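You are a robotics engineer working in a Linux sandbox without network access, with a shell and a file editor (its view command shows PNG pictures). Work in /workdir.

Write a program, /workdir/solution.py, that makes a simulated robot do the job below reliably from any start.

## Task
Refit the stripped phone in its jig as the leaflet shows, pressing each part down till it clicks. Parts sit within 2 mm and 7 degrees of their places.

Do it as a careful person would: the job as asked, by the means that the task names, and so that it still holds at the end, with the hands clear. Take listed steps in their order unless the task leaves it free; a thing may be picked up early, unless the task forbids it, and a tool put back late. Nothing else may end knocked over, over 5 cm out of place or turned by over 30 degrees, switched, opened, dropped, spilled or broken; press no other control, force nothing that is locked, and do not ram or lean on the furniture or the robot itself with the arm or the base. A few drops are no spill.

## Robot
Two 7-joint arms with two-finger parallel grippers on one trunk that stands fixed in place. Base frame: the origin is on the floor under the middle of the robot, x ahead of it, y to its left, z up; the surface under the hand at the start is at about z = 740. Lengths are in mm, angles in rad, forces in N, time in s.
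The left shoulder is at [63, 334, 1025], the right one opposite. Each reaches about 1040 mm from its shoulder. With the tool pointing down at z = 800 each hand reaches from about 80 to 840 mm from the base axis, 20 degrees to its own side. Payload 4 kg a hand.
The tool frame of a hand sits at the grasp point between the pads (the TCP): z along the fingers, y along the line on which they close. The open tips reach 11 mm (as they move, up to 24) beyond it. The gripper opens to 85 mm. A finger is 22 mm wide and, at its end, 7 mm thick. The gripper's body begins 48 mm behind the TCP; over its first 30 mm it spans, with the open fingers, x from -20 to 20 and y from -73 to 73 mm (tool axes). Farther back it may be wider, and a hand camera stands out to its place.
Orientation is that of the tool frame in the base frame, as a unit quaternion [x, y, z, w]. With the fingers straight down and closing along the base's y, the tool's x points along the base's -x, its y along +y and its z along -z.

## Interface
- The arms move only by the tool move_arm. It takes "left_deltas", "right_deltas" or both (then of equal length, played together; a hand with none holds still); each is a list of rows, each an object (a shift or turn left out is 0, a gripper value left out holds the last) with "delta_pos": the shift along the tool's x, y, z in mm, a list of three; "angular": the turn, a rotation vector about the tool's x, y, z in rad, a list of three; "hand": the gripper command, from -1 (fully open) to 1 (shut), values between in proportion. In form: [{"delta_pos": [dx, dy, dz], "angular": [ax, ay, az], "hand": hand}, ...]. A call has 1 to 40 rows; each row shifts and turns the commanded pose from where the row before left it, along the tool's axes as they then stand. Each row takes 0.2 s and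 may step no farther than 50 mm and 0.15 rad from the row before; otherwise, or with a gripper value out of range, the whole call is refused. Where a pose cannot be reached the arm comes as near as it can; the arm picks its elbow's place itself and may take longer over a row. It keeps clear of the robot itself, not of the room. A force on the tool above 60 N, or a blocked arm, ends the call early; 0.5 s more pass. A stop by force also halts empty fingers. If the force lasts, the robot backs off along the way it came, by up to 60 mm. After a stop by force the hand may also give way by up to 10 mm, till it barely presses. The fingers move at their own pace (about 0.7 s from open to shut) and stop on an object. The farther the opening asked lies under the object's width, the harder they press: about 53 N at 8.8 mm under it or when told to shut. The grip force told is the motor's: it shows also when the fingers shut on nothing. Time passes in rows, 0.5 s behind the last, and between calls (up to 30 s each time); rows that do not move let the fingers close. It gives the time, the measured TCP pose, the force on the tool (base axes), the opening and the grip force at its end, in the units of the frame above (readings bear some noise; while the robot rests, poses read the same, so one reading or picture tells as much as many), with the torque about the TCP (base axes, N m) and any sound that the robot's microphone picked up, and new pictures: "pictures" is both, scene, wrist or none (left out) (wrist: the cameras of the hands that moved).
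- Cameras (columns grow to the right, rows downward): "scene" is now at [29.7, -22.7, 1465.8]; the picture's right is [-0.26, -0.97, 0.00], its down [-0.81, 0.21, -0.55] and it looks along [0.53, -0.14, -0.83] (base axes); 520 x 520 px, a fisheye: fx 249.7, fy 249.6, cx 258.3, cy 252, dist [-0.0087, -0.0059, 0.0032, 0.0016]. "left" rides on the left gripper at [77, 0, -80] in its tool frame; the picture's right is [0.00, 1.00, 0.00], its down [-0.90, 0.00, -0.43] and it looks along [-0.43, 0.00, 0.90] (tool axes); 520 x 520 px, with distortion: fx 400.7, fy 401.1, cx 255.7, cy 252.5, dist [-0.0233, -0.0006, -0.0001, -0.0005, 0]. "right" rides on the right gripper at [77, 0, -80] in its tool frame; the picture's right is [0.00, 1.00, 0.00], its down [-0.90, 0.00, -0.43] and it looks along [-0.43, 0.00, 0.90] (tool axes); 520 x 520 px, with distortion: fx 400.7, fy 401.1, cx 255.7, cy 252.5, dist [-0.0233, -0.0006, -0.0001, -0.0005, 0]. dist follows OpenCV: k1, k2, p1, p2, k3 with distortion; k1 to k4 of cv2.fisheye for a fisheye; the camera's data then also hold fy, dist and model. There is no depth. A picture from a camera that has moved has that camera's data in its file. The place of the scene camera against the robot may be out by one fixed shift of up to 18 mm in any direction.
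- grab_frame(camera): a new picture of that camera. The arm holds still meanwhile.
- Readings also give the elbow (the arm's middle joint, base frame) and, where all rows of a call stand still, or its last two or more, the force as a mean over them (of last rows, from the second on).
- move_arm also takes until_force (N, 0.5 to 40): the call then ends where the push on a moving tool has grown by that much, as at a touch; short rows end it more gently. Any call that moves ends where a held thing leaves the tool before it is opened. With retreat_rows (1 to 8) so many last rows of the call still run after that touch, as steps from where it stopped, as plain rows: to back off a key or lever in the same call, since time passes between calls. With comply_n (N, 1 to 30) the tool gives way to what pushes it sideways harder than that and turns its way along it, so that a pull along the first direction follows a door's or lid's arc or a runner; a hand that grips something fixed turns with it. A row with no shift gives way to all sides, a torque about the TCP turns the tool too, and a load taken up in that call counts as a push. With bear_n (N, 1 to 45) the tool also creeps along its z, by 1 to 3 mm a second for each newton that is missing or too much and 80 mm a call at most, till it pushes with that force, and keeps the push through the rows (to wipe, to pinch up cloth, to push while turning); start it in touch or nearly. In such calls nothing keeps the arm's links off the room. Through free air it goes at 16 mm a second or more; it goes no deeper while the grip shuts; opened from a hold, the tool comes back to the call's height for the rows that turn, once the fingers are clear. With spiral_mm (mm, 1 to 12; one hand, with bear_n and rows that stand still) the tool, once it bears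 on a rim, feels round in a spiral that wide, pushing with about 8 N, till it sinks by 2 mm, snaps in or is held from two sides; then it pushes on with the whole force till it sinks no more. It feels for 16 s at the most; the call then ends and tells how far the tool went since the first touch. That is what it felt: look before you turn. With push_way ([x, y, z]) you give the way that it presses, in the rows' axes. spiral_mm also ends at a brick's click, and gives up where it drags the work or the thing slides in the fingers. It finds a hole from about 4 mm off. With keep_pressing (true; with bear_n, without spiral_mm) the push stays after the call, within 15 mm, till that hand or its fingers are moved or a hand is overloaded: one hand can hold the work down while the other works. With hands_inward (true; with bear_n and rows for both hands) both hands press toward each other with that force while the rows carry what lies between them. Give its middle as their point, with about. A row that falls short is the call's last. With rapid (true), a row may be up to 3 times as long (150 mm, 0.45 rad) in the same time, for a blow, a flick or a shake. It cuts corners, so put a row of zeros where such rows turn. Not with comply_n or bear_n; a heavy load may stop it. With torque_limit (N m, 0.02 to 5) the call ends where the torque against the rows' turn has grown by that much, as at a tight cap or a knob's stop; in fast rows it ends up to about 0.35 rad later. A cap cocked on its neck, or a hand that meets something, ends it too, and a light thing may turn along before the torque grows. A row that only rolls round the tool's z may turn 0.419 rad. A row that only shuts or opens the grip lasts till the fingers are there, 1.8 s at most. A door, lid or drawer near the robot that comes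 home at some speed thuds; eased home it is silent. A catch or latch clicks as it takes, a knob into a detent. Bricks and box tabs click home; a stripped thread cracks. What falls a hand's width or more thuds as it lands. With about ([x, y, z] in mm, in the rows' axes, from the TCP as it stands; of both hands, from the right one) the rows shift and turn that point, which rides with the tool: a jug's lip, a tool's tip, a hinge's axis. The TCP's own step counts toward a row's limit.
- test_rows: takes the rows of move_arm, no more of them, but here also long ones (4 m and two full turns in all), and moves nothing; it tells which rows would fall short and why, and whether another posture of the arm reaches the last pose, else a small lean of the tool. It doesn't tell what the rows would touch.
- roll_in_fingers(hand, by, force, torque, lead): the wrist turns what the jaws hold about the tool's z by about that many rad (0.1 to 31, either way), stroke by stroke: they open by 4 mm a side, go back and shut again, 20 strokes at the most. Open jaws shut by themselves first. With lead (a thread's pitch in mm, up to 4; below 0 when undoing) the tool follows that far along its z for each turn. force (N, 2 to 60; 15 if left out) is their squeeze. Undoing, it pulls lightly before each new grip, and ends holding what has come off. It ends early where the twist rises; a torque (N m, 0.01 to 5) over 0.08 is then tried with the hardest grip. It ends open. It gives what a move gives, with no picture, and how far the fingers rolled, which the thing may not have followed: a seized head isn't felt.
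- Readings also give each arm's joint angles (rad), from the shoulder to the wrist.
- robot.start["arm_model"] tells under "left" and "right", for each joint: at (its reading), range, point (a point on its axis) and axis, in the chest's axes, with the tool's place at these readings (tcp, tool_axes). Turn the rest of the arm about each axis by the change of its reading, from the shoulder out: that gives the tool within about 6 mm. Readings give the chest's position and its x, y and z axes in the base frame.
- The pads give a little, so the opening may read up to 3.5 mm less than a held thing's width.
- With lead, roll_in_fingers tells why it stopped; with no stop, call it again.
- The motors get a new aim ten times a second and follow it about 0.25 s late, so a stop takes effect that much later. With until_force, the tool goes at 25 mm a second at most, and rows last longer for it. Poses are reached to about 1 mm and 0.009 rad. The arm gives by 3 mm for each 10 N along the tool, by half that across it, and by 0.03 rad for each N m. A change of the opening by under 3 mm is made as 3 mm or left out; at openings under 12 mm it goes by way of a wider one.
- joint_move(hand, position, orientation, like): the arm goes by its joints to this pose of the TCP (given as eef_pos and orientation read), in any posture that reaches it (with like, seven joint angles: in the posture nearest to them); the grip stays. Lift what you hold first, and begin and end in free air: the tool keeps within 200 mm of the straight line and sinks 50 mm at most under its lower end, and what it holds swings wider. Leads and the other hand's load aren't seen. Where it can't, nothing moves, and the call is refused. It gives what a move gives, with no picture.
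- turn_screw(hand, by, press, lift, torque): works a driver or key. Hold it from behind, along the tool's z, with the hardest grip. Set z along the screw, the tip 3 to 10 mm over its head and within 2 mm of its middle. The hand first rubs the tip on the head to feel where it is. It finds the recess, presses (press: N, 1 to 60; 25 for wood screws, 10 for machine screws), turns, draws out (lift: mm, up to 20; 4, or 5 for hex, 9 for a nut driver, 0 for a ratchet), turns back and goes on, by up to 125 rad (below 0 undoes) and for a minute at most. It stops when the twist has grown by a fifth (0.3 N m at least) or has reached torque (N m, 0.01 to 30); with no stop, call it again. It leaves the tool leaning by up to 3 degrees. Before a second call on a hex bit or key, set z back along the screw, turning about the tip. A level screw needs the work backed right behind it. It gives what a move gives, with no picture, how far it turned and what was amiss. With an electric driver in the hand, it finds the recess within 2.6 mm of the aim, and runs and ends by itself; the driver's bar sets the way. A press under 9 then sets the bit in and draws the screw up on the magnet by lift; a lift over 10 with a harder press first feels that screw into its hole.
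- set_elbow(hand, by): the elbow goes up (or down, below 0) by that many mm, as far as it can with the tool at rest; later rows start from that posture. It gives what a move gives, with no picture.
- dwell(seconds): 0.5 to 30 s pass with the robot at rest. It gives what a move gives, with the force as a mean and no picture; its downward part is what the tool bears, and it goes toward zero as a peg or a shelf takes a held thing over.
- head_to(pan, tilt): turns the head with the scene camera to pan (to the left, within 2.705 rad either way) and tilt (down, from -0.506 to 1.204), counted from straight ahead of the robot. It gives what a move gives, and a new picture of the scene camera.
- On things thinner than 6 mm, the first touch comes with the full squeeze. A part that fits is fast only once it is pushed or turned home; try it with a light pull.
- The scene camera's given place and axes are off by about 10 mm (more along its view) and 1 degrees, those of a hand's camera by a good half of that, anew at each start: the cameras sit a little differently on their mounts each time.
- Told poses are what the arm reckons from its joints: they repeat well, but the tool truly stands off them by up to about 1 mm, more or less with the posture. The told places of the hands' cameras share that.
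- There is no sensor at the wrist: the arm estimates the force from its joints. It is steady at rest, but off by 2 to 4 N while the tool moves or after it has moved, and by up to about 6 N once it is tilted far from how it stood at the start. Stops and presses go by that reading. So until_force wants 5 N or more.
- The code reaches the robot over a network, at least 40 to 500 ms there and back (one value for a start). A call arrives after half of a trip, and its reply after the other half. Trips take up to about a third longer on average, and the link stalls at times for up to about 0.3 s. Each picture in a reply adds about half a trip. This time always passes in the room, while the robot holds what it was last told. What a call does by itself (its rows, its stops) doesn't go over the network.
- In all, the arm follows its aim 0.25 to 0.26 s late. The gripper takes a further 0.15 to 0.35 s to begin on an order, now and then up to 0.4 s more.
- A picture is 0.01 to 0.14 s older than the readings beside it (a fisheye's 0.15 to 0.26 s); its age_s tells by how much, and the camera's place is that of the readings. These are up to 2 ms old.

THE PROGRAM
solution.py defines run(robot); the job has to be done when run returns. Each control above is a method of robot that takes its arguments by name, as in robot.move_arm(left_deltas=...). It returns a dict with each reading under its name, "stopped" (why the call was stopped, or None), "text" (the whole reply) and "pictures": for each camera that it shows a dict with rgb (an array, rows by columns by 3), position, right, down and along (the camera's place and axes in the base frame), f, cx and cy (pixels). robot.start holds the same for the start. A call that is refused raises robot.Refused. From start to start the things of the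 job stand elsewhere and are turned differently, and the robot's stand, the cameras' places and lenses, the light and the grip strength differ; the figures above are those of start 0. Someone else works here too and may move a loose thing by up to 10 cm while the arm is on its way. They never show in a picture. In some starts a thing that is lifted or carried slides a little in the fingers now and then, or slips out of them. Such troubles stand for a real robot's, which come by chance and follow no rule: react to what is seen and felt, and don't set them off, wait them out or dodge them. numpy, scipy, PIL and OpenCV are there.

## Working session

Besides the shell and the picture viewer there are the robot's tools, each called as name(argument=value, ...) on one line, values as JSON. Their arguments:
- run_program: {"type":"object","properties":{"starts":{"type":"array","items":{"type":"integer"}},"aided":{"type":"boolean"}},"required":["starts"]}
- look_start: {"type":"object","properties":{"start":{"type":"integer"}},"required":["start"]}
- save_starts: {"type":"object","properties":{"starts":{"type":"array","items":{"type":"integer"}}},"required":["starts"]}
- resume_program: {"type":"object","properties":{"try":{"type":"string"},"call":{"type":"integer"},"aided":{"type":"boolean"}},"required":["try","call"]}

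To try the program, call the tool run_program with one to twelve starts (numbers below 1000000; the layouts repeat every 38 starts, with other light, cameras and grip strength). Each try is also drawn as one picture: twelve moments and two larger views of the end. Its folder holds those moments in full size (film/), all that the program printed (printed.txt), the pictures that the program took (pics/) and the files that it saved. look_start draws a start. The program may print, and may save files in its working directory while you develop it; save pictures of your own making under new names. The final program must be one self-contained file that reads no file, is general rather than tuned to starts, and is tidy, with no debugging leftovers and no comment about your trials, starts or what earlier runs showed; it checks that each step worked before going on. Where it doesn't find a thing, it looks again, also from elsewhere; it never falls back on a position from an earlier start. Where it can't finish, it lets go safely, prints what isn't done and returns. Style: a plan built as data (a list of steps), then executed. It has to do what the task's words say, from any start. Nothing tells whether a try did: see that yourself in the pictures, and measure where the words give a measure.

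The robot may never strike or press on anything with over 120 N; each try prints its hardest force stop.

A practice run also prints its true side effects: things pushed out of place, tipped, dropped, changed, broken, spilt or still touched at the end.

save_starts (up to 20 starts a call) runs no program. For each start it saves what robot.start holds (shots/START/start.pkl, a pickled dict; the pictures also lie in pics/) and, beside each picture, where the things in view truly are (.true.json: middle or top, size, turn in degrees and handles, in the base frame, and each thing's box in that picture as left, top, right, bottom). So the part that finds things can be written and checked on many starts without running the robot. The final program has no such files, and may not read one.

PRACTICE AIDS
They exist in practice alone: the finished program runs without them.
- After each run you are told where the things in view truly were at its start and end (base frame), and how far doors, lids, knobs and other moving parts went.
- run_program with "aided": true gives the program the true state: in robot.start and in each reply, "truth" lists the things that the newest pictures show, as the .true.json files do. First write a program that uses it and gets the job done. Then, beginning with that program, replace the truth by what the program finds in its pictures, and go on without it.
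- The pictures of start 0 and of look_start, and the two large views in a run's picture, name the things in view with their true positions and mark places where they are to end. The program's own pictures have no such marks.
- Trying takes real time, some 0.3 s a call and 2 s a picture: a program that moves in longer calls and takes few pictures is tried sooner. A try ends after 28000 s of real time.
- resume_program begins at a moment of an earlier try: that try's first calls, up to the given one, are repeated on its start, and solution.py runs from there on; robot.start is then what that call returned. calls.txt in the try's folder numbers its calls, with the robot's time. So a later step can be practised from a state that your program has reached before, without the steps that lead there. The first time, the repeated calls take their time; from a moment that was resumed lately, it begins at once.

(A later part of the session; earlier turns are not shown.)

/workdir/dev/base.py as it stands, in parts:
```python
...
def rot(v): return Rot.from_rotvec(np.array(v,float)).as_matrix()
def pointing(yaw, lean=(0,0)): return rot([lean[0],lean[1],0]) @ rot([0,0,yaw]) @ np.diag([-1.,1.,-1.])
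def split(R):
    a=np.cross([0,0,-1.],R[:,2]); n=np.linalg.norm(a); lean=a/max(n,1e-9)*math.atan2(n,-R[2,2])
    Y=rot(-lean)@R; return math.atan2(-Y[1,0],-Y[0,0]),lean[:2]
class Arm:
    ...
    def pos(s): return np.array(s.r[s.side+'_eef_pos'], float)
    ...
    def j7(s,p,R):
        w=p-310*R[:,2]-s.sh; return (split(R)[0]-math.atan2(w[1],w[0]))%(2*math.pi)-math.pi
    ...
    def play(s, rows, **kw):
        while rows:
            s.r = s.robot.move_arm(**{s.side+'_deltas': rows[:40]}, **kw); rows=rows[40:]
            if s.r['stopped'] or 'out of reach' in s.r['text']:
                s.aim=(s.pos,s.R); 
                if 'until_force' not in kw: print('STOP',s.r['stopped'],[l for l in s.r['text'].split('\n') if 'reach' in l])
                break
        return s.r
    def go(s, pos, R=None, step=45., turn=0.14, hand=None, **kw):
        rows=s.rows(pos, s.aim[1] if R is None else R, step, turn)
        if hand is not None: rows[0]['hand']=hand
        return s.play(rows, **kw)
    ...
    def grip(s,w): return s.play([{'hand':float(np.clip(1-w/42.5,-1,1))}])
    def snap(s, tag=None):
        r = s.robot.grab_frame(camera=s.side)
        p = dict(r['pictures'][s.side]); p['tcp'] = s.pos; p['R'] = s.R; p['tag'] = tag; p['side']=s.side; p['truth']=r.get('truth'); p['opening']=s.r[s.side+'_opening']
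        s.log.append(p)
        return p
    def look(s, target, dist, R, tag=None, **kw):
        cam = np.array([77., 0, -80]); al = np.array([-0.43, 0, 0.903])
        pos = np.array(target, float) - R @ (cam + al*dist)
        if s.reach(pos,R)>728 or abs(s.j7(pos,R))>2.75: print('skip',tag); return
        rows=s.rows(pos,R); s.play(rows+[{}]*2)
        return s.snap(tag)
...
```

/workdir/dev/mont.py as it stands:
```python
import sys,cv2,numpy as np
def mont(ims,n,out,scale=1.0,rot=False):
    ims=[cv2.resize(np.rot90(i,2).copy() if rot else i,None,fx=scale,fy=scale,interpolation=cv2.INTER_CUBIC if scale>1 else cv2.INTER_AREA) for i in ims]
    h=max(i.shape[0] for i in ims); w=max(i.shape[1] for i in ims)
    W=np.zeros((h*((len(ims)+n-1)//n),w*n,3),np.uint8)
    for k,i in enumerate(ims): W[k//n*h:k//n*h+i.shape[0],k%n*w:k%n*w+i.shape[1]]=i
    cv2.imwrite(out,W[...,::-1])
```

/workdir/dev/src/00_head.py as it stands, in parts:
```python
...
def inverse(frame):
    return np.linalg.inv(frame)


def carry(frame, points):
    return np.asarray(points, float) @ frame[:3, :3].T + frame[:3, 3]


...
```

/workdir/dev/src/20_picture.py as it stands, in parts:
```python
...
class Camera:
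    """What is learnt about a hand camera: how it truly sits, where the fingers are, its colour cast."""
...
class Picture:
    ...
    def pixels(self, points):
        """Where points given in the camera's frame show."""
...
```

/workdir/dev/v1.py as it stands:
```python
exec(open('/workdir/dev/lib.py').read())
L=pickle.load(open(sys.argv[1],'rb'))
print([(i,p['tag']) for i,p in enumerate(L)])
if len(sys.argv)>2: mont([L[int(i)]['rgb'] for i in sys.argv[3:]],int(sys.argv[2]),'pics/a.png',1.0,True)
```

```bash
cd /workdir && grep -c heard runs/010_start25/printed.txt; tail -2 runs/011_start25/calls.txt
cat > dev/e7.py <<'E'
PI=math.pi
def tipd(w): return math.sqrt(57.5**2-(w/2-5.5)**2)-33
def heard(r): return [l for l in r['text'].split('\n') if 'heard' in l]
class X:
    def __init__(s,robot):
        s.log=[]; s.R=Arm(robot,'right',s.log); s.L=Arm(robot,'left',s.log); s.last=s.L
        s.T={t['name']:t for t in robot.start.get('truth') or []}; s.ph=np.array([626,45,760.])
    def upd(s,p):
        for t in p['truth'] or []: s.T[t['name']]=t
    def use(s,A):
        l=s.last
        if l is not A: l.go(l.aim[0]*[1,1,0]+[0,0,880]); l.go([400,-l.sg*380,950],pointing(1.57*-l.sg))
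        s.last=A
    def fine(s,A,p):
        p=np.array(p,float)
        for i in range(4):
            A.go(p,step=8); A.play([{}]*2); e=A.pos-p
            A.aim=(A.aim[0]+0.7*e,A.aim[1])
            if abs(e).max()<0.45: break
            A.go(p+[0,0,4])
    def tell(s,A,n,tag):
        s.upd(A.snap(tag+' '+n)); t=s.T[n]; print(tag,n,t['centre'],t['yaw'],t['tilt'],t['foot_top_z']); return t
    def push(s,A,xy,z0,Fs,tag):
        for F in Fs:
            r=A.go([*xy,z0-25],step=3,until_force=F); print(f'  {tag} F{F} z={A.pos[2]-z0:.1f}',A.pos[:2]-xy,heard(r))
            if heard(r): return True
    def press(s,A,n,u,v,yaw,Fs=(6,14,22,30)):
        xy=s.ph[:2]+[v,-u]; A.go(A.aim[0]*[1,1,0]+[0,0,812]); A.go([*xy,812],pointing(yaw),hand=1); s.fine(A,[*xy,798])
        ok=s.push(A,xy,784.2,Fs,'top'); A.go([*xy,812]); s.tell(A,n,'pressed'); return ok
    def fit(s,n,c,yaw,u,v,alu,w,th,Fs=(6,14,22),gx=0,spare=12,squeeze=9,hover=772):
        c=np.array(c,float); A=s.L if c[1]>0 else s.R; s.use(A)
        y0=math.radians(yaw)+alu*PI/2; tgt=s.ph+[v,-u,0]; y1=-PI/2+alu*PI/2
        off=gx*np.array([math.cos(math.radians(yaw)),math.sin(math.radians(yaw))])
        k=min((0,1),key=lambda k:max(abs(A.j7(c,pointing(y0+k*PI))),abs(A.j7(tgt,pointing(y1+k*PI)))))
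        y0+=k*PI;y1+=k*PI; g=c[:2]+off; h=tgt[:2]+[0,-gx]
        A.go(A.aim[0]*[1,1,0]+[0,0,850]); A.go([*g,830],pointing(y0),hand=1-(w+spare)/42.5)
        z=c[2]+th+tipd(w)
        s.fine(A,[*g,z+15]); A.snap('pre '+n); s.fine(A,[*g,z]); z=A.pos[2]
        A.grip(max(0,w-squeeze)); A.play([{}]*2); print(n,'grip',A.r[A.side+'_opening'],A.r[A.side+'_grip_force'],'th',round(z-c[2]-tipd(w),1))
        A.go([*g,840]); s.tell(A,n,'held')
        A.go([*h,840],pointing(y1)); zz=z-c[2]+760
        s.fine(A,[*h,zz+hover-760])
        t=s.tell(A,n,'over'); e=tgt[:2]-t['centre'][:2]
        if 0.9<abs(e).max()<4: h=h+e*0.7; A.go([*h,zz+hover-756]); s.fine(A,[*h,zz+hover-760]); s.tell(A,n,'over')
        ok=s.push(A,h,zz,Fs,'foot'); s.tell(A,n,'in')
        A.grip(w+6); A.go(A.aim[0]*[1,1,0]+[0,0,812]); s.tell(A,n,'done'); return A,ok
    def save(s): pickle.dump(s.log,open('log.pkl','wb'))
E
cat > dev/e7a.py <<'E'
def run(robot):
    x=X(robot)
    x.press(x.L,'small camera',-43,22,PI)
    A,ok=x.fit('buzzer motor',(571,-315,745),-149,60,3,0,9,1.5)
    if not ok: x.press(A,'buzzer motor',60,3,-PI/2)
    import pickle
    C=CL
    A,ok=x.fit('camera clamp',(*C['centre'][:2],752),C['yaw'],-52.2,22,0,18,1.0,hover=774)
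    A,ok=x.fit('speaker box',(526,-287,752),-97,60,21.5,1,24,2.5)
    if not ok: x.press(A,'speaker box',60,21.5,-PI/2)
    A,ok=x.fit('charging board',(514,-12,740),29,60,-19,1,26,0.3)
    if not ok: x.press(A,'charging board',62,-19,PI)
    A,ok=x.fit('flat battery pack',(609,-201,752),-97,9,0,0,54,2.5)
    if not ok: x.press(A,'flat battery pack',9,0,-PI/2)
    for u,y,pit in ((-33,-PI/2,0.4),(54,-PI/2,0.4),(54,PI/2,0.2),(-33,PI/2,0.2),(10,PI,0.3)):
        A.go(A.aim[0]*[1,1,0]+[0,0,840]); A.look(x.ph+[-10,-u,0],150,pointing(y)@rot([0,-pit,0]),'phone')
    x.save()
E
python3 - <<'E'
import sys; sys.path.insert(0,'/workdir/dev')
import pickle
T={}
for p in pickle.load(open('/workdir/runs/010_start25/log.pkl','rb')):
    for t in p['truth']: T[t['name']]=t
print(T.get('camera clamp'))
open('/workdir/dev/tmp.py','w').write('CL=%r\n'%T['camera clamp'])
E
cat dev/base.py dev/e7.py dev/tmp.py dev/e7a.py > solution.py
```

```text
0
172 263.6 s move_arm
173 263.8 s grab_frame
{'name': 'camera clamp', 'centre': [715.0, 353.0, 755.0], 'size': [47.0, 18.0, 5.0], 'yaw': -94.0, 'tilt': 0, 'foot_top_z': [752.0, 757.0]}
```

resume_program(try="runs/011_start25", call=173, aided=true)

```text
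start 25: the program ran to its end; ended at 590 s after 266 calls; force stops 0; side effects: none; picture: runs/012_start25/film.png
truly, at the start (base frame, mm): large camera middle [767.0, 244.0, 755.0], turned -94.0 degrees; small camera middle [711.0, 45.0, 743.0], turned -15.0 degrees; earpiece middle [517.0, 198.0, 742.0], turned -23.0 degrees; main board middle [630.0, 292.0, 747.0], turned 144.0 degrees; plug guard middle [499.0, 120.0, 743.0], turned -161.0 degrees; buzzer motor middle [571.0, -316.0, 747.0], turned -149.0 degrees; charging board middle [514.0, -12.0, 742.0], turned 29.0 degrees; speaker box middle [526.0, -286.0, 755.0], turned -97.0 degrees; flat battery pack middle [609.0, -200.0, 754.0], turned -97.0 degrees; ribbon link middle [672.0, -238.0, 754.0], turned -97.0 degrees; beige module board middle [588.0, -228.0, 746.0], turned -97.0 degrees; stripped phone middle [626.0, 45.0, 762.0], turned -90.0 degrees; grey module board middle [716.0, 308.0, 746.0], turned -94.0 degrees; refit leaflet middle [845.0, -68.0, 873.0], turned -92.0 degrees
truly, at the end (base frame, mm): large camera middle [648.0, 106.0, 764.0], turned -178.0 degrees; small camera middle [648.0, 89.0, 763.0], turned -89.0 degrees; earpiece middle [613.0, 116.0, 763.0], turned 89.0 degrees; camera clamp middle [648.0, 98.0, 765.0], turned -90.0 degrees; main board middle [611.0, 91.0, 762.0], turned -89.0 degrees; plug guard middle [499.0, 120.0, 743.0], turned -161.0 degrees; buzzer motor middle [629.0, -14.0, 763.0], turned -91.0 degrees; charging board middle [509.0, -14.0, 742.0], turned 29.0 degrees; speaker box middle [647.0, -14.0, 763.0], turned -90.0 degrees; flat battery pack middle [613.0, -201.0, 754.0], turned -97.0 degrees; ribbon link middle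 [672.0, -238.0, 754.0], turned -97.0 degrees; stripped phone middle [626.0, 46.0, 762.0], turned -90.0 degrees; refit leaflet middle [845.0, -68.0, 873.0], turned -92.0 degrees; grey module board middle [716.0, 308.0, 746.0], turned -94.0 degrees; beige module board middle [588.0, -228.0, 746.0], turned -97.0 degrees
.0, 764.0] -90.0 0 [761.0, 767.0]
done buzzer motor [629.0, -15.0, 764.0] -90.0 0 [761.0, 766.0]
  top F6 z=6.9 [0.1 0.7] []
  top F14 z=6.9 [0.4 0.2] []
  top F22 z=6.7 [0.5 0.4] []
  top F30 z=5.6 [0.  0.2] ['heard: snap']
pressed buzzer motor [629.0, -15.0, 763.0] -91.0 0 [760.0, 765.0]
camera clamp grip 17.7 38.9 th 1.4
held camera clamp [715.0, 352.0, 817.0] -94.0 0 [815.0, 820.0]
over camera clamp [648.0, 96.0, 776.0] -90.0 0 [774.0, 779.0]
over camera clamp [647.0, 97.0, 777.0] -90.0 0 [774.0, 780.0]
  foot F6 z=6.8 [-0.7  -0.34] []
  foot F14 z=6.3 [-0.3  -0.54] []
  foot F22 z=0.7 [ 0.4  -0.04] ['heard: snap']
in camera clamp [648.0, 97.0, 765.0] -90.0 0 [762.0, 768.0]
done camera clamp [648.0, 98.0, 765.0] -90.0 0 [762.0, 768.0]
speaker box grip 24.1 43.2 th 2.9
held speaker box [526.0, -287.0, 815.0] -97.0 0 [813.0, 818.0]
over speaker box [647.0, -16.0, 774.0] -90.0 0 [771.0, 777.0]
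over speaker box [648.0, -14.0, 774.0] -90.0 0 [772.0, 777.0]
  foot F6 z=1.4 [0.25 0.2 ] []
  foot F14 z=1.4 [0.55 0.3 ] []
  foot F22 z=1.4 [0.65 0.4 ] []
in speaker box [648.0, -14.0, 764.0] -90.0 0 [761.0, 767.0]
done speaker box [648.0, -15.0, 764.0] -90.0 0 [761.0, 767.0]
  top F6 z=7.5 [0.6 0.1] []
  top F14 z=6.5 [0.3 0.4] ['heard: snap']
pressed speaker box [648.0, -14.0, 763.0] -90.0 0 [760.0, 766.0]
charging board grip 16.8 0.2 th 0.1
held charging board [509.0, -14.0, 742.0] 29.0 0 [740.0, 744.0]
over charging board [509.0, -14.0, 742.0] 29.0 0 [740.0, 744.0]
  foot F6 z=2.5 [0.2 0.8] []
  foot F14 z=2.1 [0.7 0.8] []
  foot F22 z=1.6 [0.3 0.7] []
in charging board [509.0, -14.0, 742.0] 29.0 0 [740.0, 744.0]
done charging board [509.0, -14.0, 742.0] 29.0 0 [740.0, 744.0]
  top F6 z=0.6 [0.4 0.4] []
  top F14 z=0.6 [0.4 0.5] []
  top F22 z=0.6 [0.4 0.4] []
  top F30 z=0.6 [0.1 0.4] []
pressed charging board [509.0, -14.0, 742.0] 29.0 0 [740.0, 744.0]
flat battery pack grip 45.5 1.1 th 2.7
held flat battery pack [613.0, -201.0, 754.0] -97.0 0 [752.0, 757.0]
over flat battery pack [613.0, -201.0, 754.0] -97.0 0 [752.0, 757.0]
  foot F6 z=0.9 [ 0.5 -0.2] []
  foot F14 z=1.1 [-0.1  0.6] []
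  foot F22 z=0.1 [ 0.8 -0.2] []
in flat battery pack [613.0, -201.0, 754.0] -97.0 0 [752.0, 757.0]
done flat battery pack [613.0, -201.0, 754.0] -97.0 0 [752.0, 757.0]
  top F6 z=0.5 [0.1 0.5] []
  top F14 z=0.6 [0.1 0.4] []
  top F22 z=0.5 [0.  0.5] []
  top F30 z=0.5 [0.  0.3] []
pressed flat battery pack [613.0, -201.0, 754.0] -97.0 0 [752.0, 757.0]
skip phone
skip phone
```

```bash
cd /workdir && head -22 runs/012_start25/printed.txt | cut -c1-150; python3 dev/v1.py runs/012_start25/log.pkl
```

```text
  top F6 z=6.9 [ 0.9 -0.2] []
  top F14 z=5.7 [ 0.2 -0.2] ['heard: snap']
pressed small camera [648.0, 88.0, 763.0] -89.0 0 [760.0, 766.0]
buzzer motor grip 8.7 44.3 th 1.7
held buzzer motor [569.0, -315.0, 818.0] -149.0 0 [815.0, 820.0]
over buzzer motor [628.0, -16.0, 775.0] -90.0 0 [773.0, 778.0]
over buzzer motor [629.0, -15.0, 776.0] -90.0 0 [773.0, 778.0]
  foot F6 z=0.4 [0.2 0.1] []
  foot F14 z=0.4 [0.3 0.2] []
  foot F22 z=0.3 [0.4 0.3] []
in buzzer motor [630.0, -15.0, 764.0] -90.0 0 [761.0, 767.0]
done buzzer motor [629.0, -15.0, 764.0] -90.0 0 [761.0, 766.0]
  top F6 z=6.9 [0.1 0.7] []
  top F14 z=6.9 [0.4 0.2] []
  top F22 z=6.7 [0.5 0.4] []
  top F30 z=5.6 [0.  0.2] ['heard: snap']
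pressed buzzer motor [629.0, -15.0, 763.0] -91.0 0 [760.0, 765.0]
camera clamp grip 17.7 38.9 th 1.4
held camera clamp [715.0, 352.0, 817.0] -94.0 0 [815.0, 820.0]
over camera clamp [648.0, 96.0, 776.0] -90.0 0 [774.0, 779.0]
over camera clamp [647.0, 97.0, 777.0] -90.0 0 [774.0, 780.0]
  foot F6 z=6.8 [-0.7  -0.34] []
[(0, 'pressed small camera'), (1, 'pre buzzer motor'), (2, 'held buzzer motor'), (3, 'over buzzer motor'), (4, 'over buzzer motor'), (5, 'in buzzer motor'), (6, 'done buzzer motor'), (7, 'pressed buzzer motor'), (8, 'pre camera clamp'), (9, 'held camera clamp'), (10, 'over camera clamp'), (11, 'over camera clamp'), (12, 'in camera clamp'), (13, 'done camera clamp'), (14, 'pre speaker box'), (15, 'held speaker box'), (16, 'over speaker box'), (17, 'over speaker box'), (18, 'in speaker box'), (19, 'done speaker box'), (20, 'pressed speaker box'), (21, 'pre charging board'), (22, 'held charging board'), (23, 'over charging board'), (24, 'in charging board'), (25, 'done charging board'), (26, 'pressed charging board'), (27, 'pre flat battery pack'), (28, 'held flat battery pack'), (29, 'over flat battery pack'), (30, 'in flat battery pack'), (31, 'done flat battery pack'), (32, 'pressed flat battery pack'), (33, 'phone'), (34, 'phone'), (35, 'phone')]
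```

```bash
cd /workdir && python3 dev/v1.py runs/012_start25/log.pkl 3 21 22 11 27 28 13 >/dev/null
```

```text
(no output)
```

View /workdir/pics/a.png

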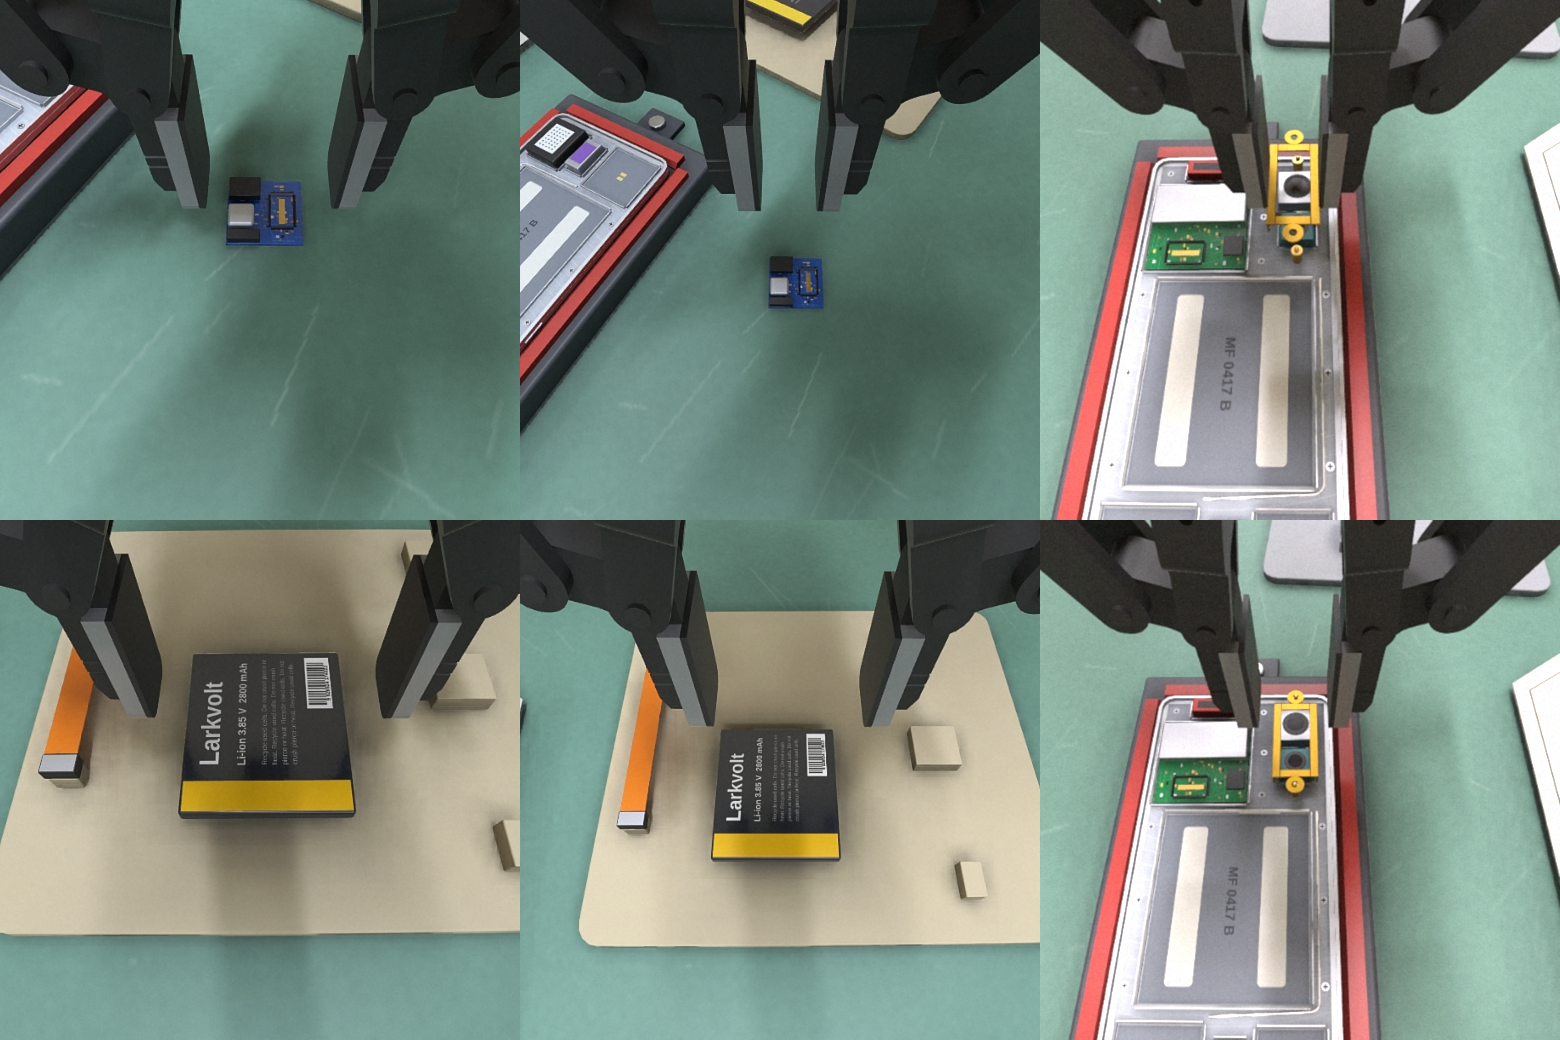

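```bash
cd /workdir && tail -1 runs/012_start25/calls.txt
cat > dev/e7a.py <<'E'
def run(robot):
    x=X(robot); x.last=x.R; x.ph=np.array([626,45.6,760.])
    A,ok=x.fit('charging board',(509,-14,740),29,60,-19,0,26,1.0,Fs=(6,),gx=6,spare=9,squeeze=4)
    if not ok: x.press(A,'charging board',67,-19,-PI/2)
    A,ok=x.fit('flat battery pack',(613,-201,752),-97,9,0,0,54,0.8,Fs=(6,),spare=9,squeeze=4)
    if not ok: x.press(A,'flat battery pack',9,0,-PI/2)
    for u,y,pit in ((-33,-PI/2,0.4),(54,-PI/2,0.4),(54,PI/2,0.1),(10,0,0.3)):
        A.go(A.aim[0]*[1,1,0]+[0,0,840]); A.look(x.ph+[-10,-u,0],150,pointing(y)@rot([0,-pit,0]),'phone')
    x.save()
E
cat dev/base.py dev/e7.py dev/e7a.py > solution.py
```

```text
439 590.0 s move_arm
```

resume_program(try="runs/012_start25", call=439, aided=true)

```text
start 25: the program ran to its end; ended at 720 s after 102 calls; force stops 0; side effects: none; picture: runs/013_start25/film.png
truly, at the start (base frame, mm): large camera middle [767.0, 244.0, 755.0], turned -94.0 degrees; small camera middle [711.0, 45.0, 743.0], turned -15.0 degrees; earpiece middle [517.0, 198.0, 742.0], turned -23.0 degrees; main board middle [630.0, 292.0, 747.0], turned 144.0 degrees; plug guard middle [499.0, 120.0, 743.0], turned -161.0 degrees; buzzer motor middle [571.0, -316.0, 747.0], turned -149.0 degrees; charging board middle [514.0, -12.0, 742.0], turned 29.0 degrees; speaker box middle [526.0, -286.0, 755.0], turned -97.0 degrees; flat battery pack middle [609.0, -200.0, 754.0], turned -97.0 degrees; ribbon link middle [672.0, -238.0, 754.0], turned -97.0 degrees; beige module board middle [588.0, -228.0, 746.0], turned -97.0 degrees; stripped phone middle [626.0, 45.0, 762.0], turned -90.0 degrees; grey module board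 middle [716.0, 308.0, 746.0], turned -94.0 degrees; refit leaflet middle [845.0, -68.0, 873.0], turned -92.0 degrees
truly, at the end (base frame, mm): large camera middle [648.0, 106.0, 764.0], turned -179.0 degrees; small camera middle [648.0, 89.0, 763.0], turned -89.0 degrees; earpiece middle [613.0, 116.0, 763.0], turned 89.0 degrees; camera clamp middle [648.0, 98.0, 765.0], turned -90.0 degrees; main board middle [611.0, 91.0, 762.0], turned -89.0 degrees; plug guard middle [499.0, 120.0, 743.0], turned -161.0 degrees; buzzer motor middle [629.0, -14.0, 763.0], turned -91.0 degrees; charging board middle [607.0, -14.0, 762.0], turned -89.0 degrees; speaker box middle [648.0, -14.0, 763.0], turned -90.0 degrees; flat battery pack middle [626.0, 37.0, 764.0], turned -90.0 degrees; ribbon link middle [672.0, -238.0, 754.0], turned -97.0 degrees; stripped phone middle [626.0, 46.0, 762.0], turned -90.0 degrees; refit leaflet middle [845.0, -68.0, 873.0], turned -92.0 degrees; beige module board middle [588.0, -228.0, 746.0], turned -97.0 degrees; grey module board middle [716.0, 308.0, 746.0], turned -94.0 degrees
charging board grip 24.9 17.1 th 1.3
held charging board [509.0, -14.0, 817.0] 29.0 0 [815.0, 819.0]
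over charging board [607.0, -15.0, 778.0] -90.0 0 [775.0, 780.0]
  foot F6 z=4.1 [-0.5 -0.2] []
in charging board [606.0, -15.0, 766.0] -90.0 0 [764.0, 768.0]
done charging board [607.0, -15.0, 764.0] -88.0 0 [761.0, 766.0]
  top F6 z=6.2 [1.  0.5] []
  top F14 z=5.0 [0.4 0.8] ['heard: snap']
pressed charging board [607.0, -15.0, 762.0] -88.0 0 [760.0, 765.0]
flat battery pack grip 53.9 16.8 th 0.9
held flat battery pack [612.0, -200.0, 821.0] -97.0 1 [818.0, 824.0]
over flat battery pack [626.0, 37.0, 775.0] -90.0 1 [772.0, 778.0]
  foot F6 z=1.7 [ 0.5 -0.3] []
in flat battery pack [626.0, 37.0, 764.0] -90.0 1 [761.0, 767.0]
done flat battery pack [626.0, 37.0, 764.0] -90.0 0 [761.0, 766.0]
  top F6 z=6.8 [0.1 0.4] []
  top F14 z=6.8 [0.3 0.6] []
  top F22 z=6.7 [0.4 0.4] []
  top F30 z=6.7 [0.5 0.2] []
pressed flat battery pack [626.0, 37.0, 764.0] -90.0 0 [761.0, 766.0]
skip phone
```

```bash
cd /workdir && tail -1 runs/013_start25/calls.txt; python3 dev/v1.py runs/013_start25/log.pkl; python3 dev/v1.py runs/013_start25/log.pkl 3 2 3 8 12 13 14 >/dev/null
```

```text
541 719.5 s grab_frame
[(0, 'pre charging board'), (1, 'held charging board'), (2, 'over charging board'), (3, 'in charging board'), (4, 'done charging board'), (5, 'pressed charging board'), (6, 'pre flat battery pack'), (7, 'held flat battery pack'), (8, 'over flat battery pack'), (9, 'in flat battery pack'), (10, 'done flat battery pack'), (11, 'pressed flat battery pack'), (12, 'phone'), (13, 'phone'), (14, 'phone')]
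```

View /workdir/pics/a.png

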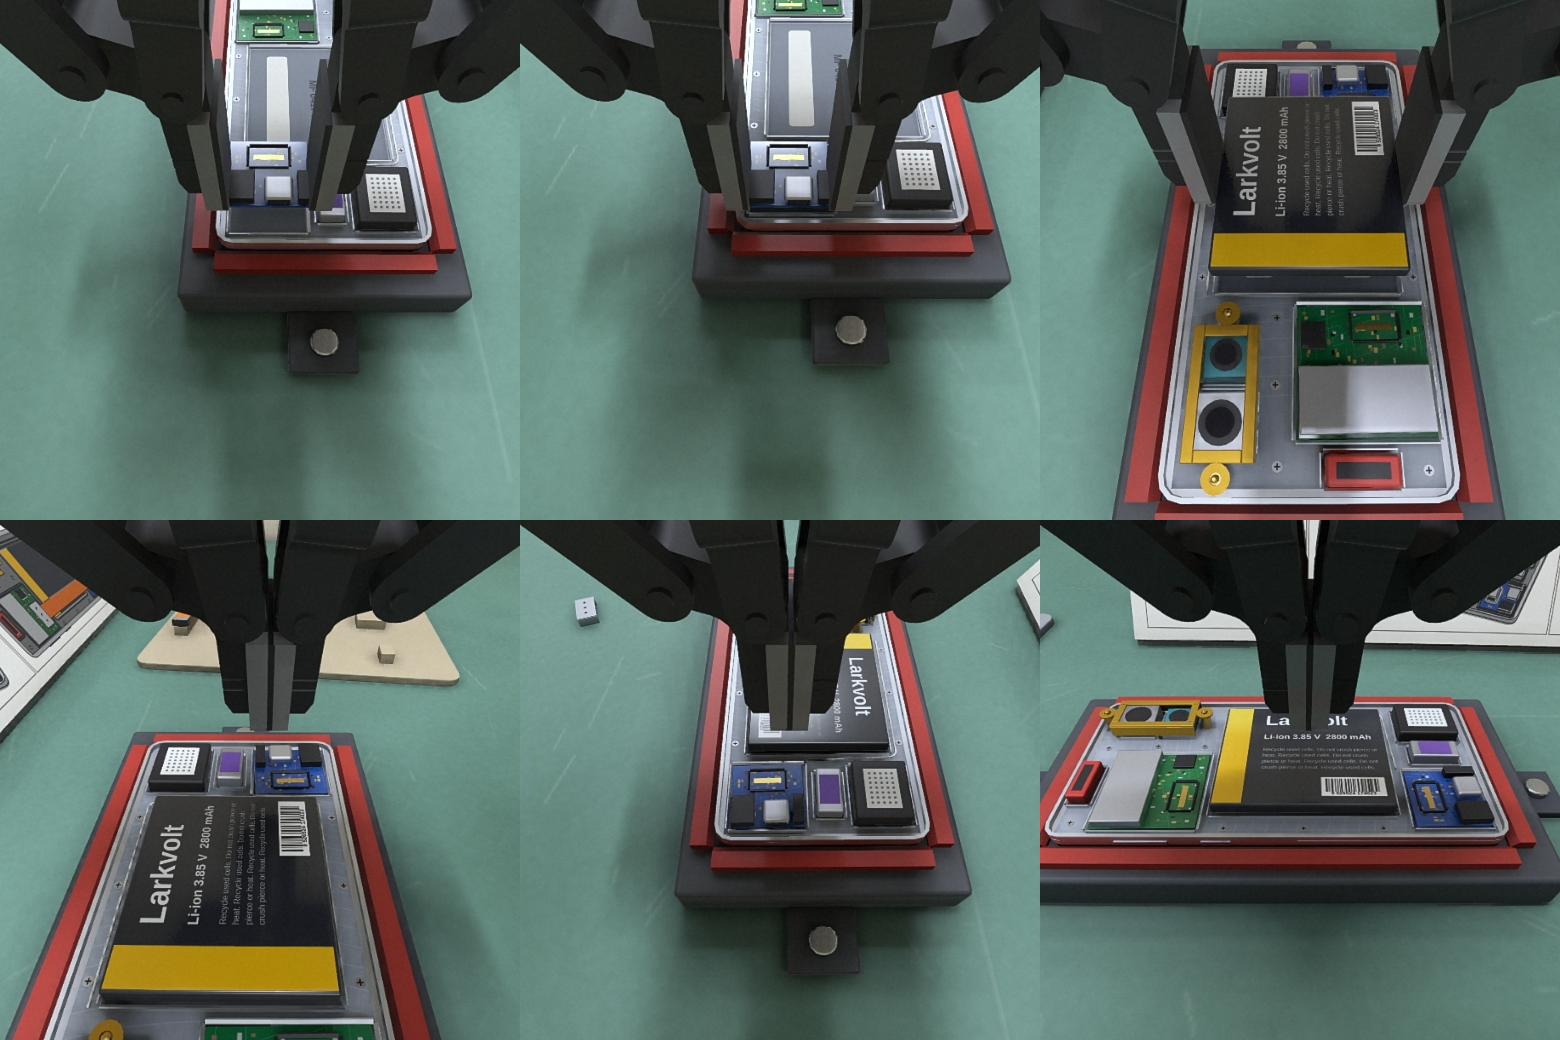

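```bash
cd /workdir
cat > dev/v2.py <<'E'
exec(open('/workdir/dev/lib.py').read())
ims=[]
for run,name in (('007_start23','ribbon link'),('008_start23','plug guard')):
  for p in pickle.load(open(f'runs/{run}/log.pkl','rb')):
    if p['tag']==name and (p['side']=='right' or run[2]=='8'):
        t=[t for t in p['truth'] if t['name']==name][0]; P=Picture(p,Camera(),85); c=P.pixels(carry(inverse(P.frame),t['centre'])); h=150 if 'ribbon' in name else 50
        ims.append(cv2.resize(cv2.getRectSubPix(p['rgb'],(2*h,2*h),tuple(map(float,c))),(400,400),interpolation=cv2.INTER_CUBIC))
mont(ims,4,'pics/a.png',1,True)
E
python3 dev/v2.py
```

```text
(no output)
```

View /workdir/pics/a.png

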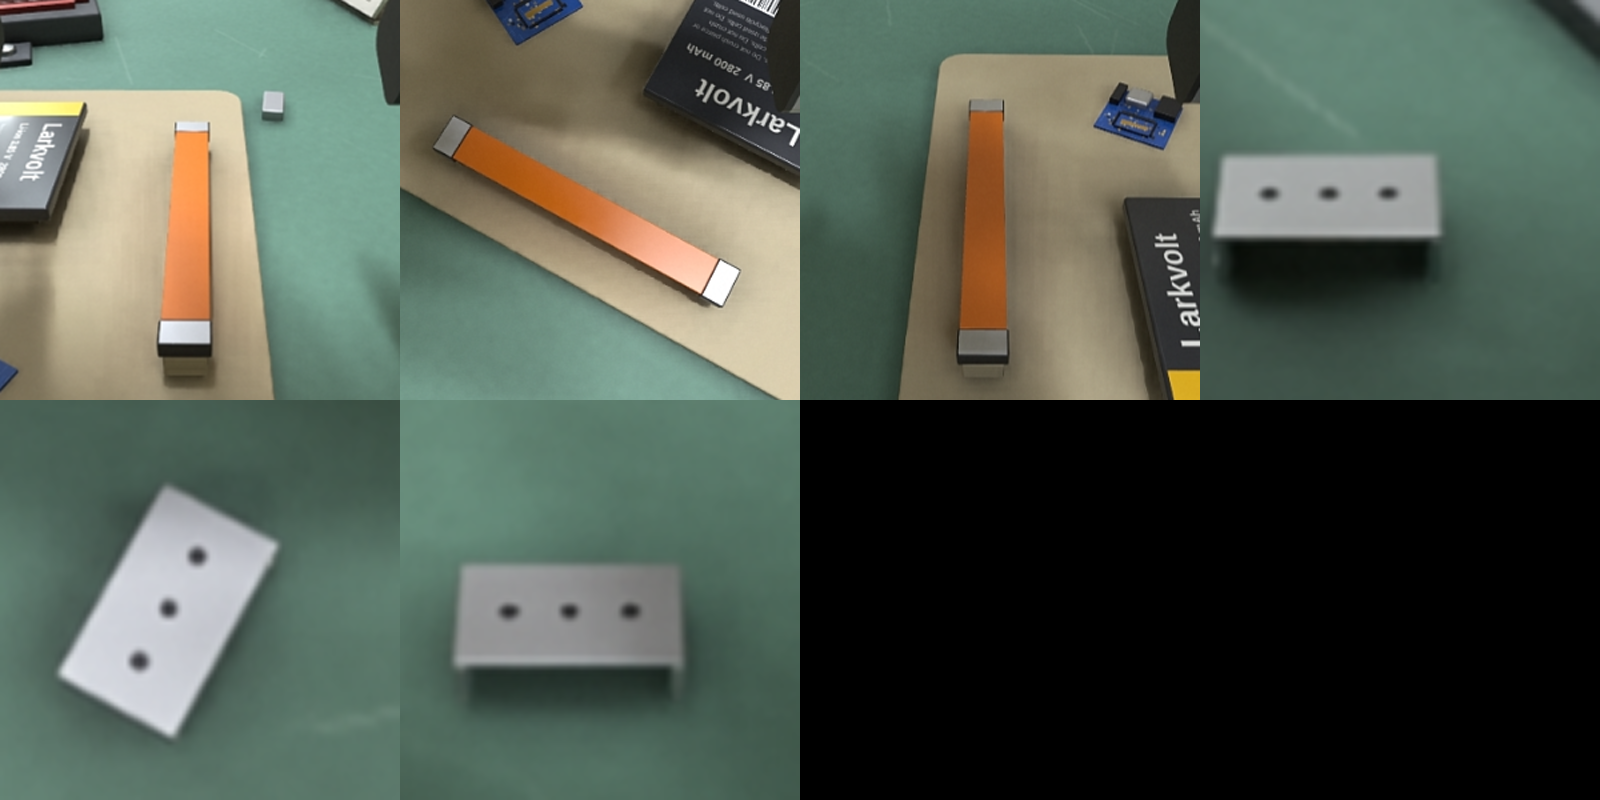

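```bash
cd /workdir && cat > dev/e7a.py <<'E'
def run(robot):
    x=X(robot); x.last=x.R; x.ph=np.array([626,45.6,760.]); A=x.R
    A.go(A.aim[0]*[1,1,0]+[0,0,840]); A.go([626,36,840],pointing(-PI/2))
    ok=x.press(A,'flat battery pack',9,0,-PI/2,(35,40))
    if not ok:
        for u,v in ((-12,0),(30,0),(9,15),(9,-15)):
            if x.press(A,'flat battery pack',u,v,-PI/2,(25,40)): break
    A,ok=x.fit('ribbon link',(672,-238,752),-97,10,-19,0,12,1.0,Fs=(6,),gx=-44,spare=9,squeeze=6,hover=772)
    for u in (-34,54,-34): x.press(A,'ribbon link',u,-19,-PI/2,(6,14,22,30,40))
    A,ok=x.fit('plug guard',(499,120,740),-161,-34,-19,0,19,1.0,Fs=(6,),spare=9,squeeze=4,hover=774)
    x.press(A,'plug guard',-34,-19,-PI/2,(6,14,22,30,40))
    for u,y,pit in ((-33,-PI/2,0.1),(10,0,0.3)):
        A.go(A.aim[0]*[1,1,0]+[0,0,840]); A.look(x.ph+[-10,-u,0],150,pointing(y)@rot([0,-pit,0]),'phone')
    x.save()
E
cat dev/base.py dev/e7.py dev/e7a.py > solution.py
```

```text
(no output)
```

resume_program(try="runs/013_start25", call=541, aided=true)

```text
start 25: the program ran to its end; ended at 936 s after 169 calls; force stops 0; side effects: none; picture: runs/014_start25/film.png
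truly, at the start (base frame, mm): large camera middle [767.0, 244.0, 755.0], turned -94.0 degrees; small camera middle [711.0, 45.0, 743.0], turned -15.0 degrees; earpiece middle [517.0, 198.0, 742.0], turned -23.0 degrees; main board middle [630.0, 292.0, 747.0], turned 144.0 degrees; plug guard middle [499.0, 120.0, 743.0], turned -161.0 degrees; buzzer motor middle [571.0, -316.0, 747.0], turned -149.0 degrees; charging board middle [514.0, -12.0, 742.0], turned 29.0 degrees; speaker box middle [526.0, -286.0, 755.0], turned -97.0 degrees; flat battery pack middle [609.0, -200.0, 754.0], turned -97.0 degrees; ribbon link middle [672.0, -238.0, 754.0], turned -97.0 degrees; beige module board middle [588.0, -228.0, 746.0], turned -97.0 degrees; stripped phone middle [626.0, 45.0, 762.0], turned -90.0 degrees; grey module board middle [716.0, 308.0, 746.0], turned -94.0 degrees; refit leaflet middle [845.0, -68.0, 873.0], turned -92.0 degrees
truly, at the end (base frame, mm): large camera middle [648.0, 105.0, 764.0], turned -178.0 degrees; small camera middle [648.0, 88.0, 763.0], turned -89.0 degrees; earpiece middle [613.0, 116.0, 763.0], turned 89.0 degrees; camera clamp middle [648.0, 97.0, 765.0], turned -90.0 degrees; main board middle [611.0, 91.0, 763.0], turned -89.0 degrees; plug guard middle [607.0, 79.0, 764.0], turned -90.0 degrees; buzzer motor middle [629.0, -15.0, 763.0], turned -91.0 degrees; charging board middle [607.0, -15.0, 762.0], turned -89.0 degrees; speaker box middle [648.0, -15.0, 763.0], turned -90.0 degrees; flat battery pack middle [626.0, 36.0, 763.0], turned -91.0 degrees; ribbon link middle [608.0, 35.0, 764.0], turned -89.0 degrees; stripped phone middle [626.0, 45.0, 762.0], turned -90.0 degrees; refit leaflet middle [845.0, -68.0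, 873.0], turned -92.0 degrees; beige module board middle [588.0, -228.0, 746.0], turned -97.0 degrees; grey module board middle [716.0, 308.0, 746.0], turned -94.0 degrees
  top F35 z=6.7 [ 0.5 -0.1] []
  top F40 z=6.7 [ 0.8 -0.5] []
pressed flat battery pack [627.0, 37.0, 764.0] -90.0 0 [761.0, 766.0]
  top F25 z=6.8 [-0.3  0.1] []
  top F40 z=6.7 [0.8 0.6] []
pressed flat battery pack [626.0, 37.0, 764.0] -91.0 0 [761.0, 766.0]
  top F25 z=5.8 [-0.4  0.2] ['heard: snap']
pressed flat battery pack [626.0, 37.0, 763.0] -91.0 0 [760.0, 765.0]
ribbon link grip 11.9 22.4 th 1.4
held ribbon link [672.0, -238.0, 817.0] -96.0 0 [814.0, 819.0]
over ribbon link [607.0, 35.0, 774.0] -89.0 0 [772.0, 777.0]
  foot F6 z=4.3 [ 0.  -0.1] []
in ribbon link [607.0, 35.0, 767.0] -89.0 0 [765.0, 769.0]
done ribbon link [607.0, 35.0, 765.0] -89.0 0 [763.0, 767.0]
  top F6 z=7.3 [0.6 0.5] []
  top F14 z=7.1 [0.2 0.4] ['heard: snap, pop']
pressed ribbon link [607.0, 36.0, 764.0] -89.0 1 [762.0, 767.0]
  top F6 z=7.6 [0.6 0.3] []
  top F14 z=7.6 [0.4 0.3] []
  top F22 z=7.6 [0.2 0.2] []
  top F30 z=7.3 [-3.00000000e-01 -1.77635684e-15] []
  top F40 z=7.2 [-0.2 -0.2] []
pressed ribbon link [609.0, 36.0, 765.0] -89.0 0 [763.0, 767.0]
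  top F6 z=7.8 [ 0.3 -0.2] []
  top F14 z=7.8 [ 0.4 -0.2] []
  top F22 z=7.7 [0.5 0.2] []
  top F30 z=6.4 [ 0.3 -0.1] []
  top F40 z=6.1 [ 0.3 -0.2] []
pressed ribbon link [608.0, 35.0, 764.0] -89.0 1 [762.0, 767.0]
plug guard grip 18.3 17.0 th 0.7
held plug guard [498.0, 120.0, 817.0] -161.0 0 [814.0, 820.0]
over plug guard [606.0, 79.0, 776.0] -90.0 0 [773.0, 779.0]
over plug guard [607.0, 80.0, 776.0] -90.0 0 [774.0, 779.0]
  foot F6 z=2.2 [ 0.4  -0.22] ['heard: snap']
in plug guard [608.0, 79.0, 766.0] -90.0 1 [763.0, 768.0]
done plug guard [608.0, 80.0, 765.0] -90.0 0 [763.0, 768.0]
  top F6 z=7.8 [ 0.4 -0.6] []
  top F14 z=7.8 [ 0.4 -0.3] []
  top F22 z=6.8 [ 0.3 -0.2] []
  top F30 z=6.7 [ 0.2 -0.2] []
  top F40 z=6.6 [ 0.  -0.3] []
pressed plug guard [607.0, 79.0, 764.0] -90.0 0 [762.0, 767.0]
```

```bash
cd /workdir
grep -n grab_frame runs/014_start25/calls.txt | tr '\n' ' '; python3 dev/v1.py runs/014_start25/log.pkl; python3 dev/v1.py runs/014_start25/log.pkl 3 5 6 7 9 14 18 >/dev/null
```

```text
3:3 25.4 s grab_frame 4:4 25.7 s grab_frame 9:9 34.7 s grab_frame 15:15 40.7 s grab_frame 19:19 45.8 s grab_frame 20:20 46.0 s grab_frame 27:27 56.2 s grab_frame 32:32 62.9 s grab_frame 38:38 69.5 s grab_frame 42:42 75.5 s grab_frame 45:45 78.6 s grab_frame 52:52 88.6 s grab_frame 59:59 99.9 s grab_frame 65:65 106.3 s grab_frame 69:69 112.7 s grab_frame 72:72 116.1 s grab_frame 79:79 125.6 s grab_frame 86:86 141.2 s grab_frame 92:92 147.4 s grab_frame 96:96 153.4 s grab_frame 99:99 155.6 s grab_frame 106:106 165.5 s grab_frame 111:111 172.9 s grab_frame 117:117 179.3 s grab_frame 121:121 185.7 s grab_frame 124:124 188.0 s grab_frame 131:131 198.3 s grab_frame 143:143 216.8 s grab_frame 153:153 232.6 s grab_frame 163:163 248.1 s grab_frame 173:173 263.8 s grab_frame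 184:184 278.0 s grab_frame 197:197 294.9 s grab_frame 203:203 301.1 s grab_frame 210:210 309.4 s grab_frame 220:220 318.4 s grab_frame 224:224 324.7 s grab_frame 227:227 327.2 s grab_frame 240:240 343.8 s grab_frame 250:250 359.6 s grab_frame 259:259 369.3 s grab_frame 269:269 382.0 s grab_frame 273:273 385.2 s grab_frame 277:277 391.6 s grab_frame 280:280 394.1 s grab_frame 293:293 412.1 s grab_frame 299:299 419.6 s grab_frame 306:306 429.4 s grab_frame 316:316 438.7 s grab_frame 320:320 444.9 s grab_frame 323:323 447.4 s grab_frame 334:334 461.3 s grab_frame 345:345 473.2 s grab_frame 351:351 479.2 s grab_frame 358:358 489.0 s grab_frame 362:362 495.3 s grab_frame 365:365 498.2 s grab_frame 381:381 518.0 s grab_frame 389:389 528.0 s grab_frame 395:395 534.8 s grab_frame 405:405 546.7 s grab_frame 409:409 553.0 s grab_frame 412:412 555.3 s grab_frame 428:428 575.4 s grab_frame 432:432 579.4 s grab_frame 435:435 586.2 s grab_frame 438:438 589.1 s grab_frame 447:447 601.0 s grab_frame 453:453 607.1 s grab_frame 467:467 623.9 s grab_frame 469:469 626.2 s grab_frame 472:472 628.8 s grab_frame 486:486 647.9 s grab_frame 494:494 656.8 s grab_frame 503:503 666.4 s grab_frame 513:513 678.3 s grab_frame 515:515 680.7 s grab_frame 518:518 683.1 s grab_frame 531:531 699.9 s grab_frame 535:535 703.6 s grab_frame 538:538 710.5 s grab_frame 541:541 719.5 s grab_frame 551:551 735.1 s grab_frame 565:565 751.5 s grab_frame 578:578 767.8 s grab_frame 589:589 779.7 s grab_frame 604:604 795.1 s grab_frame 611:611 803.5 s grab_frame 613:613 805.7 s grab_frame 616:616 808.5 s grab_frame 624:624 817.9 s grab_frame 638:638 838.3 s grab_frame 658:658 863.6 s grab_frame 668:668 880.3 s grab_frame 674:674 887.0 s grab_frame 678:678 892.8 s grab_frame 682:682 896.0 s grab_frame 684:684 898.3 s grab_frame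 687:687 901.1 s grab_frame 704:704 924.1 s grab_frame 707:707 926.6 s grab_frame 710:710 935.7 s grab_frame [(0, 'pressed flat battery pack'), (1, 'pressed flat battery pack'), (2, 'pressed flat battery pack'), (3, 'pre ribbon link'), (4, 'held ribbon link'), (5, 'over ribbon link'), (6, 'in ribbon link'), (7, 'done ribbon link'), (8, 'pressed ribbon link'), (9, 'pressed ribbon link'), (10, 'pressed ribbon link'), (11, 'pre plug guard'), (12, 'held plug guard'), (13, 'over plug guard'), (14, 'over plug guard'), (15, 'in plug guard'), (16, 'done plug guard'), (17, 'pressed plug guard'), (18, 'phone'), (19, 'phone')]
```

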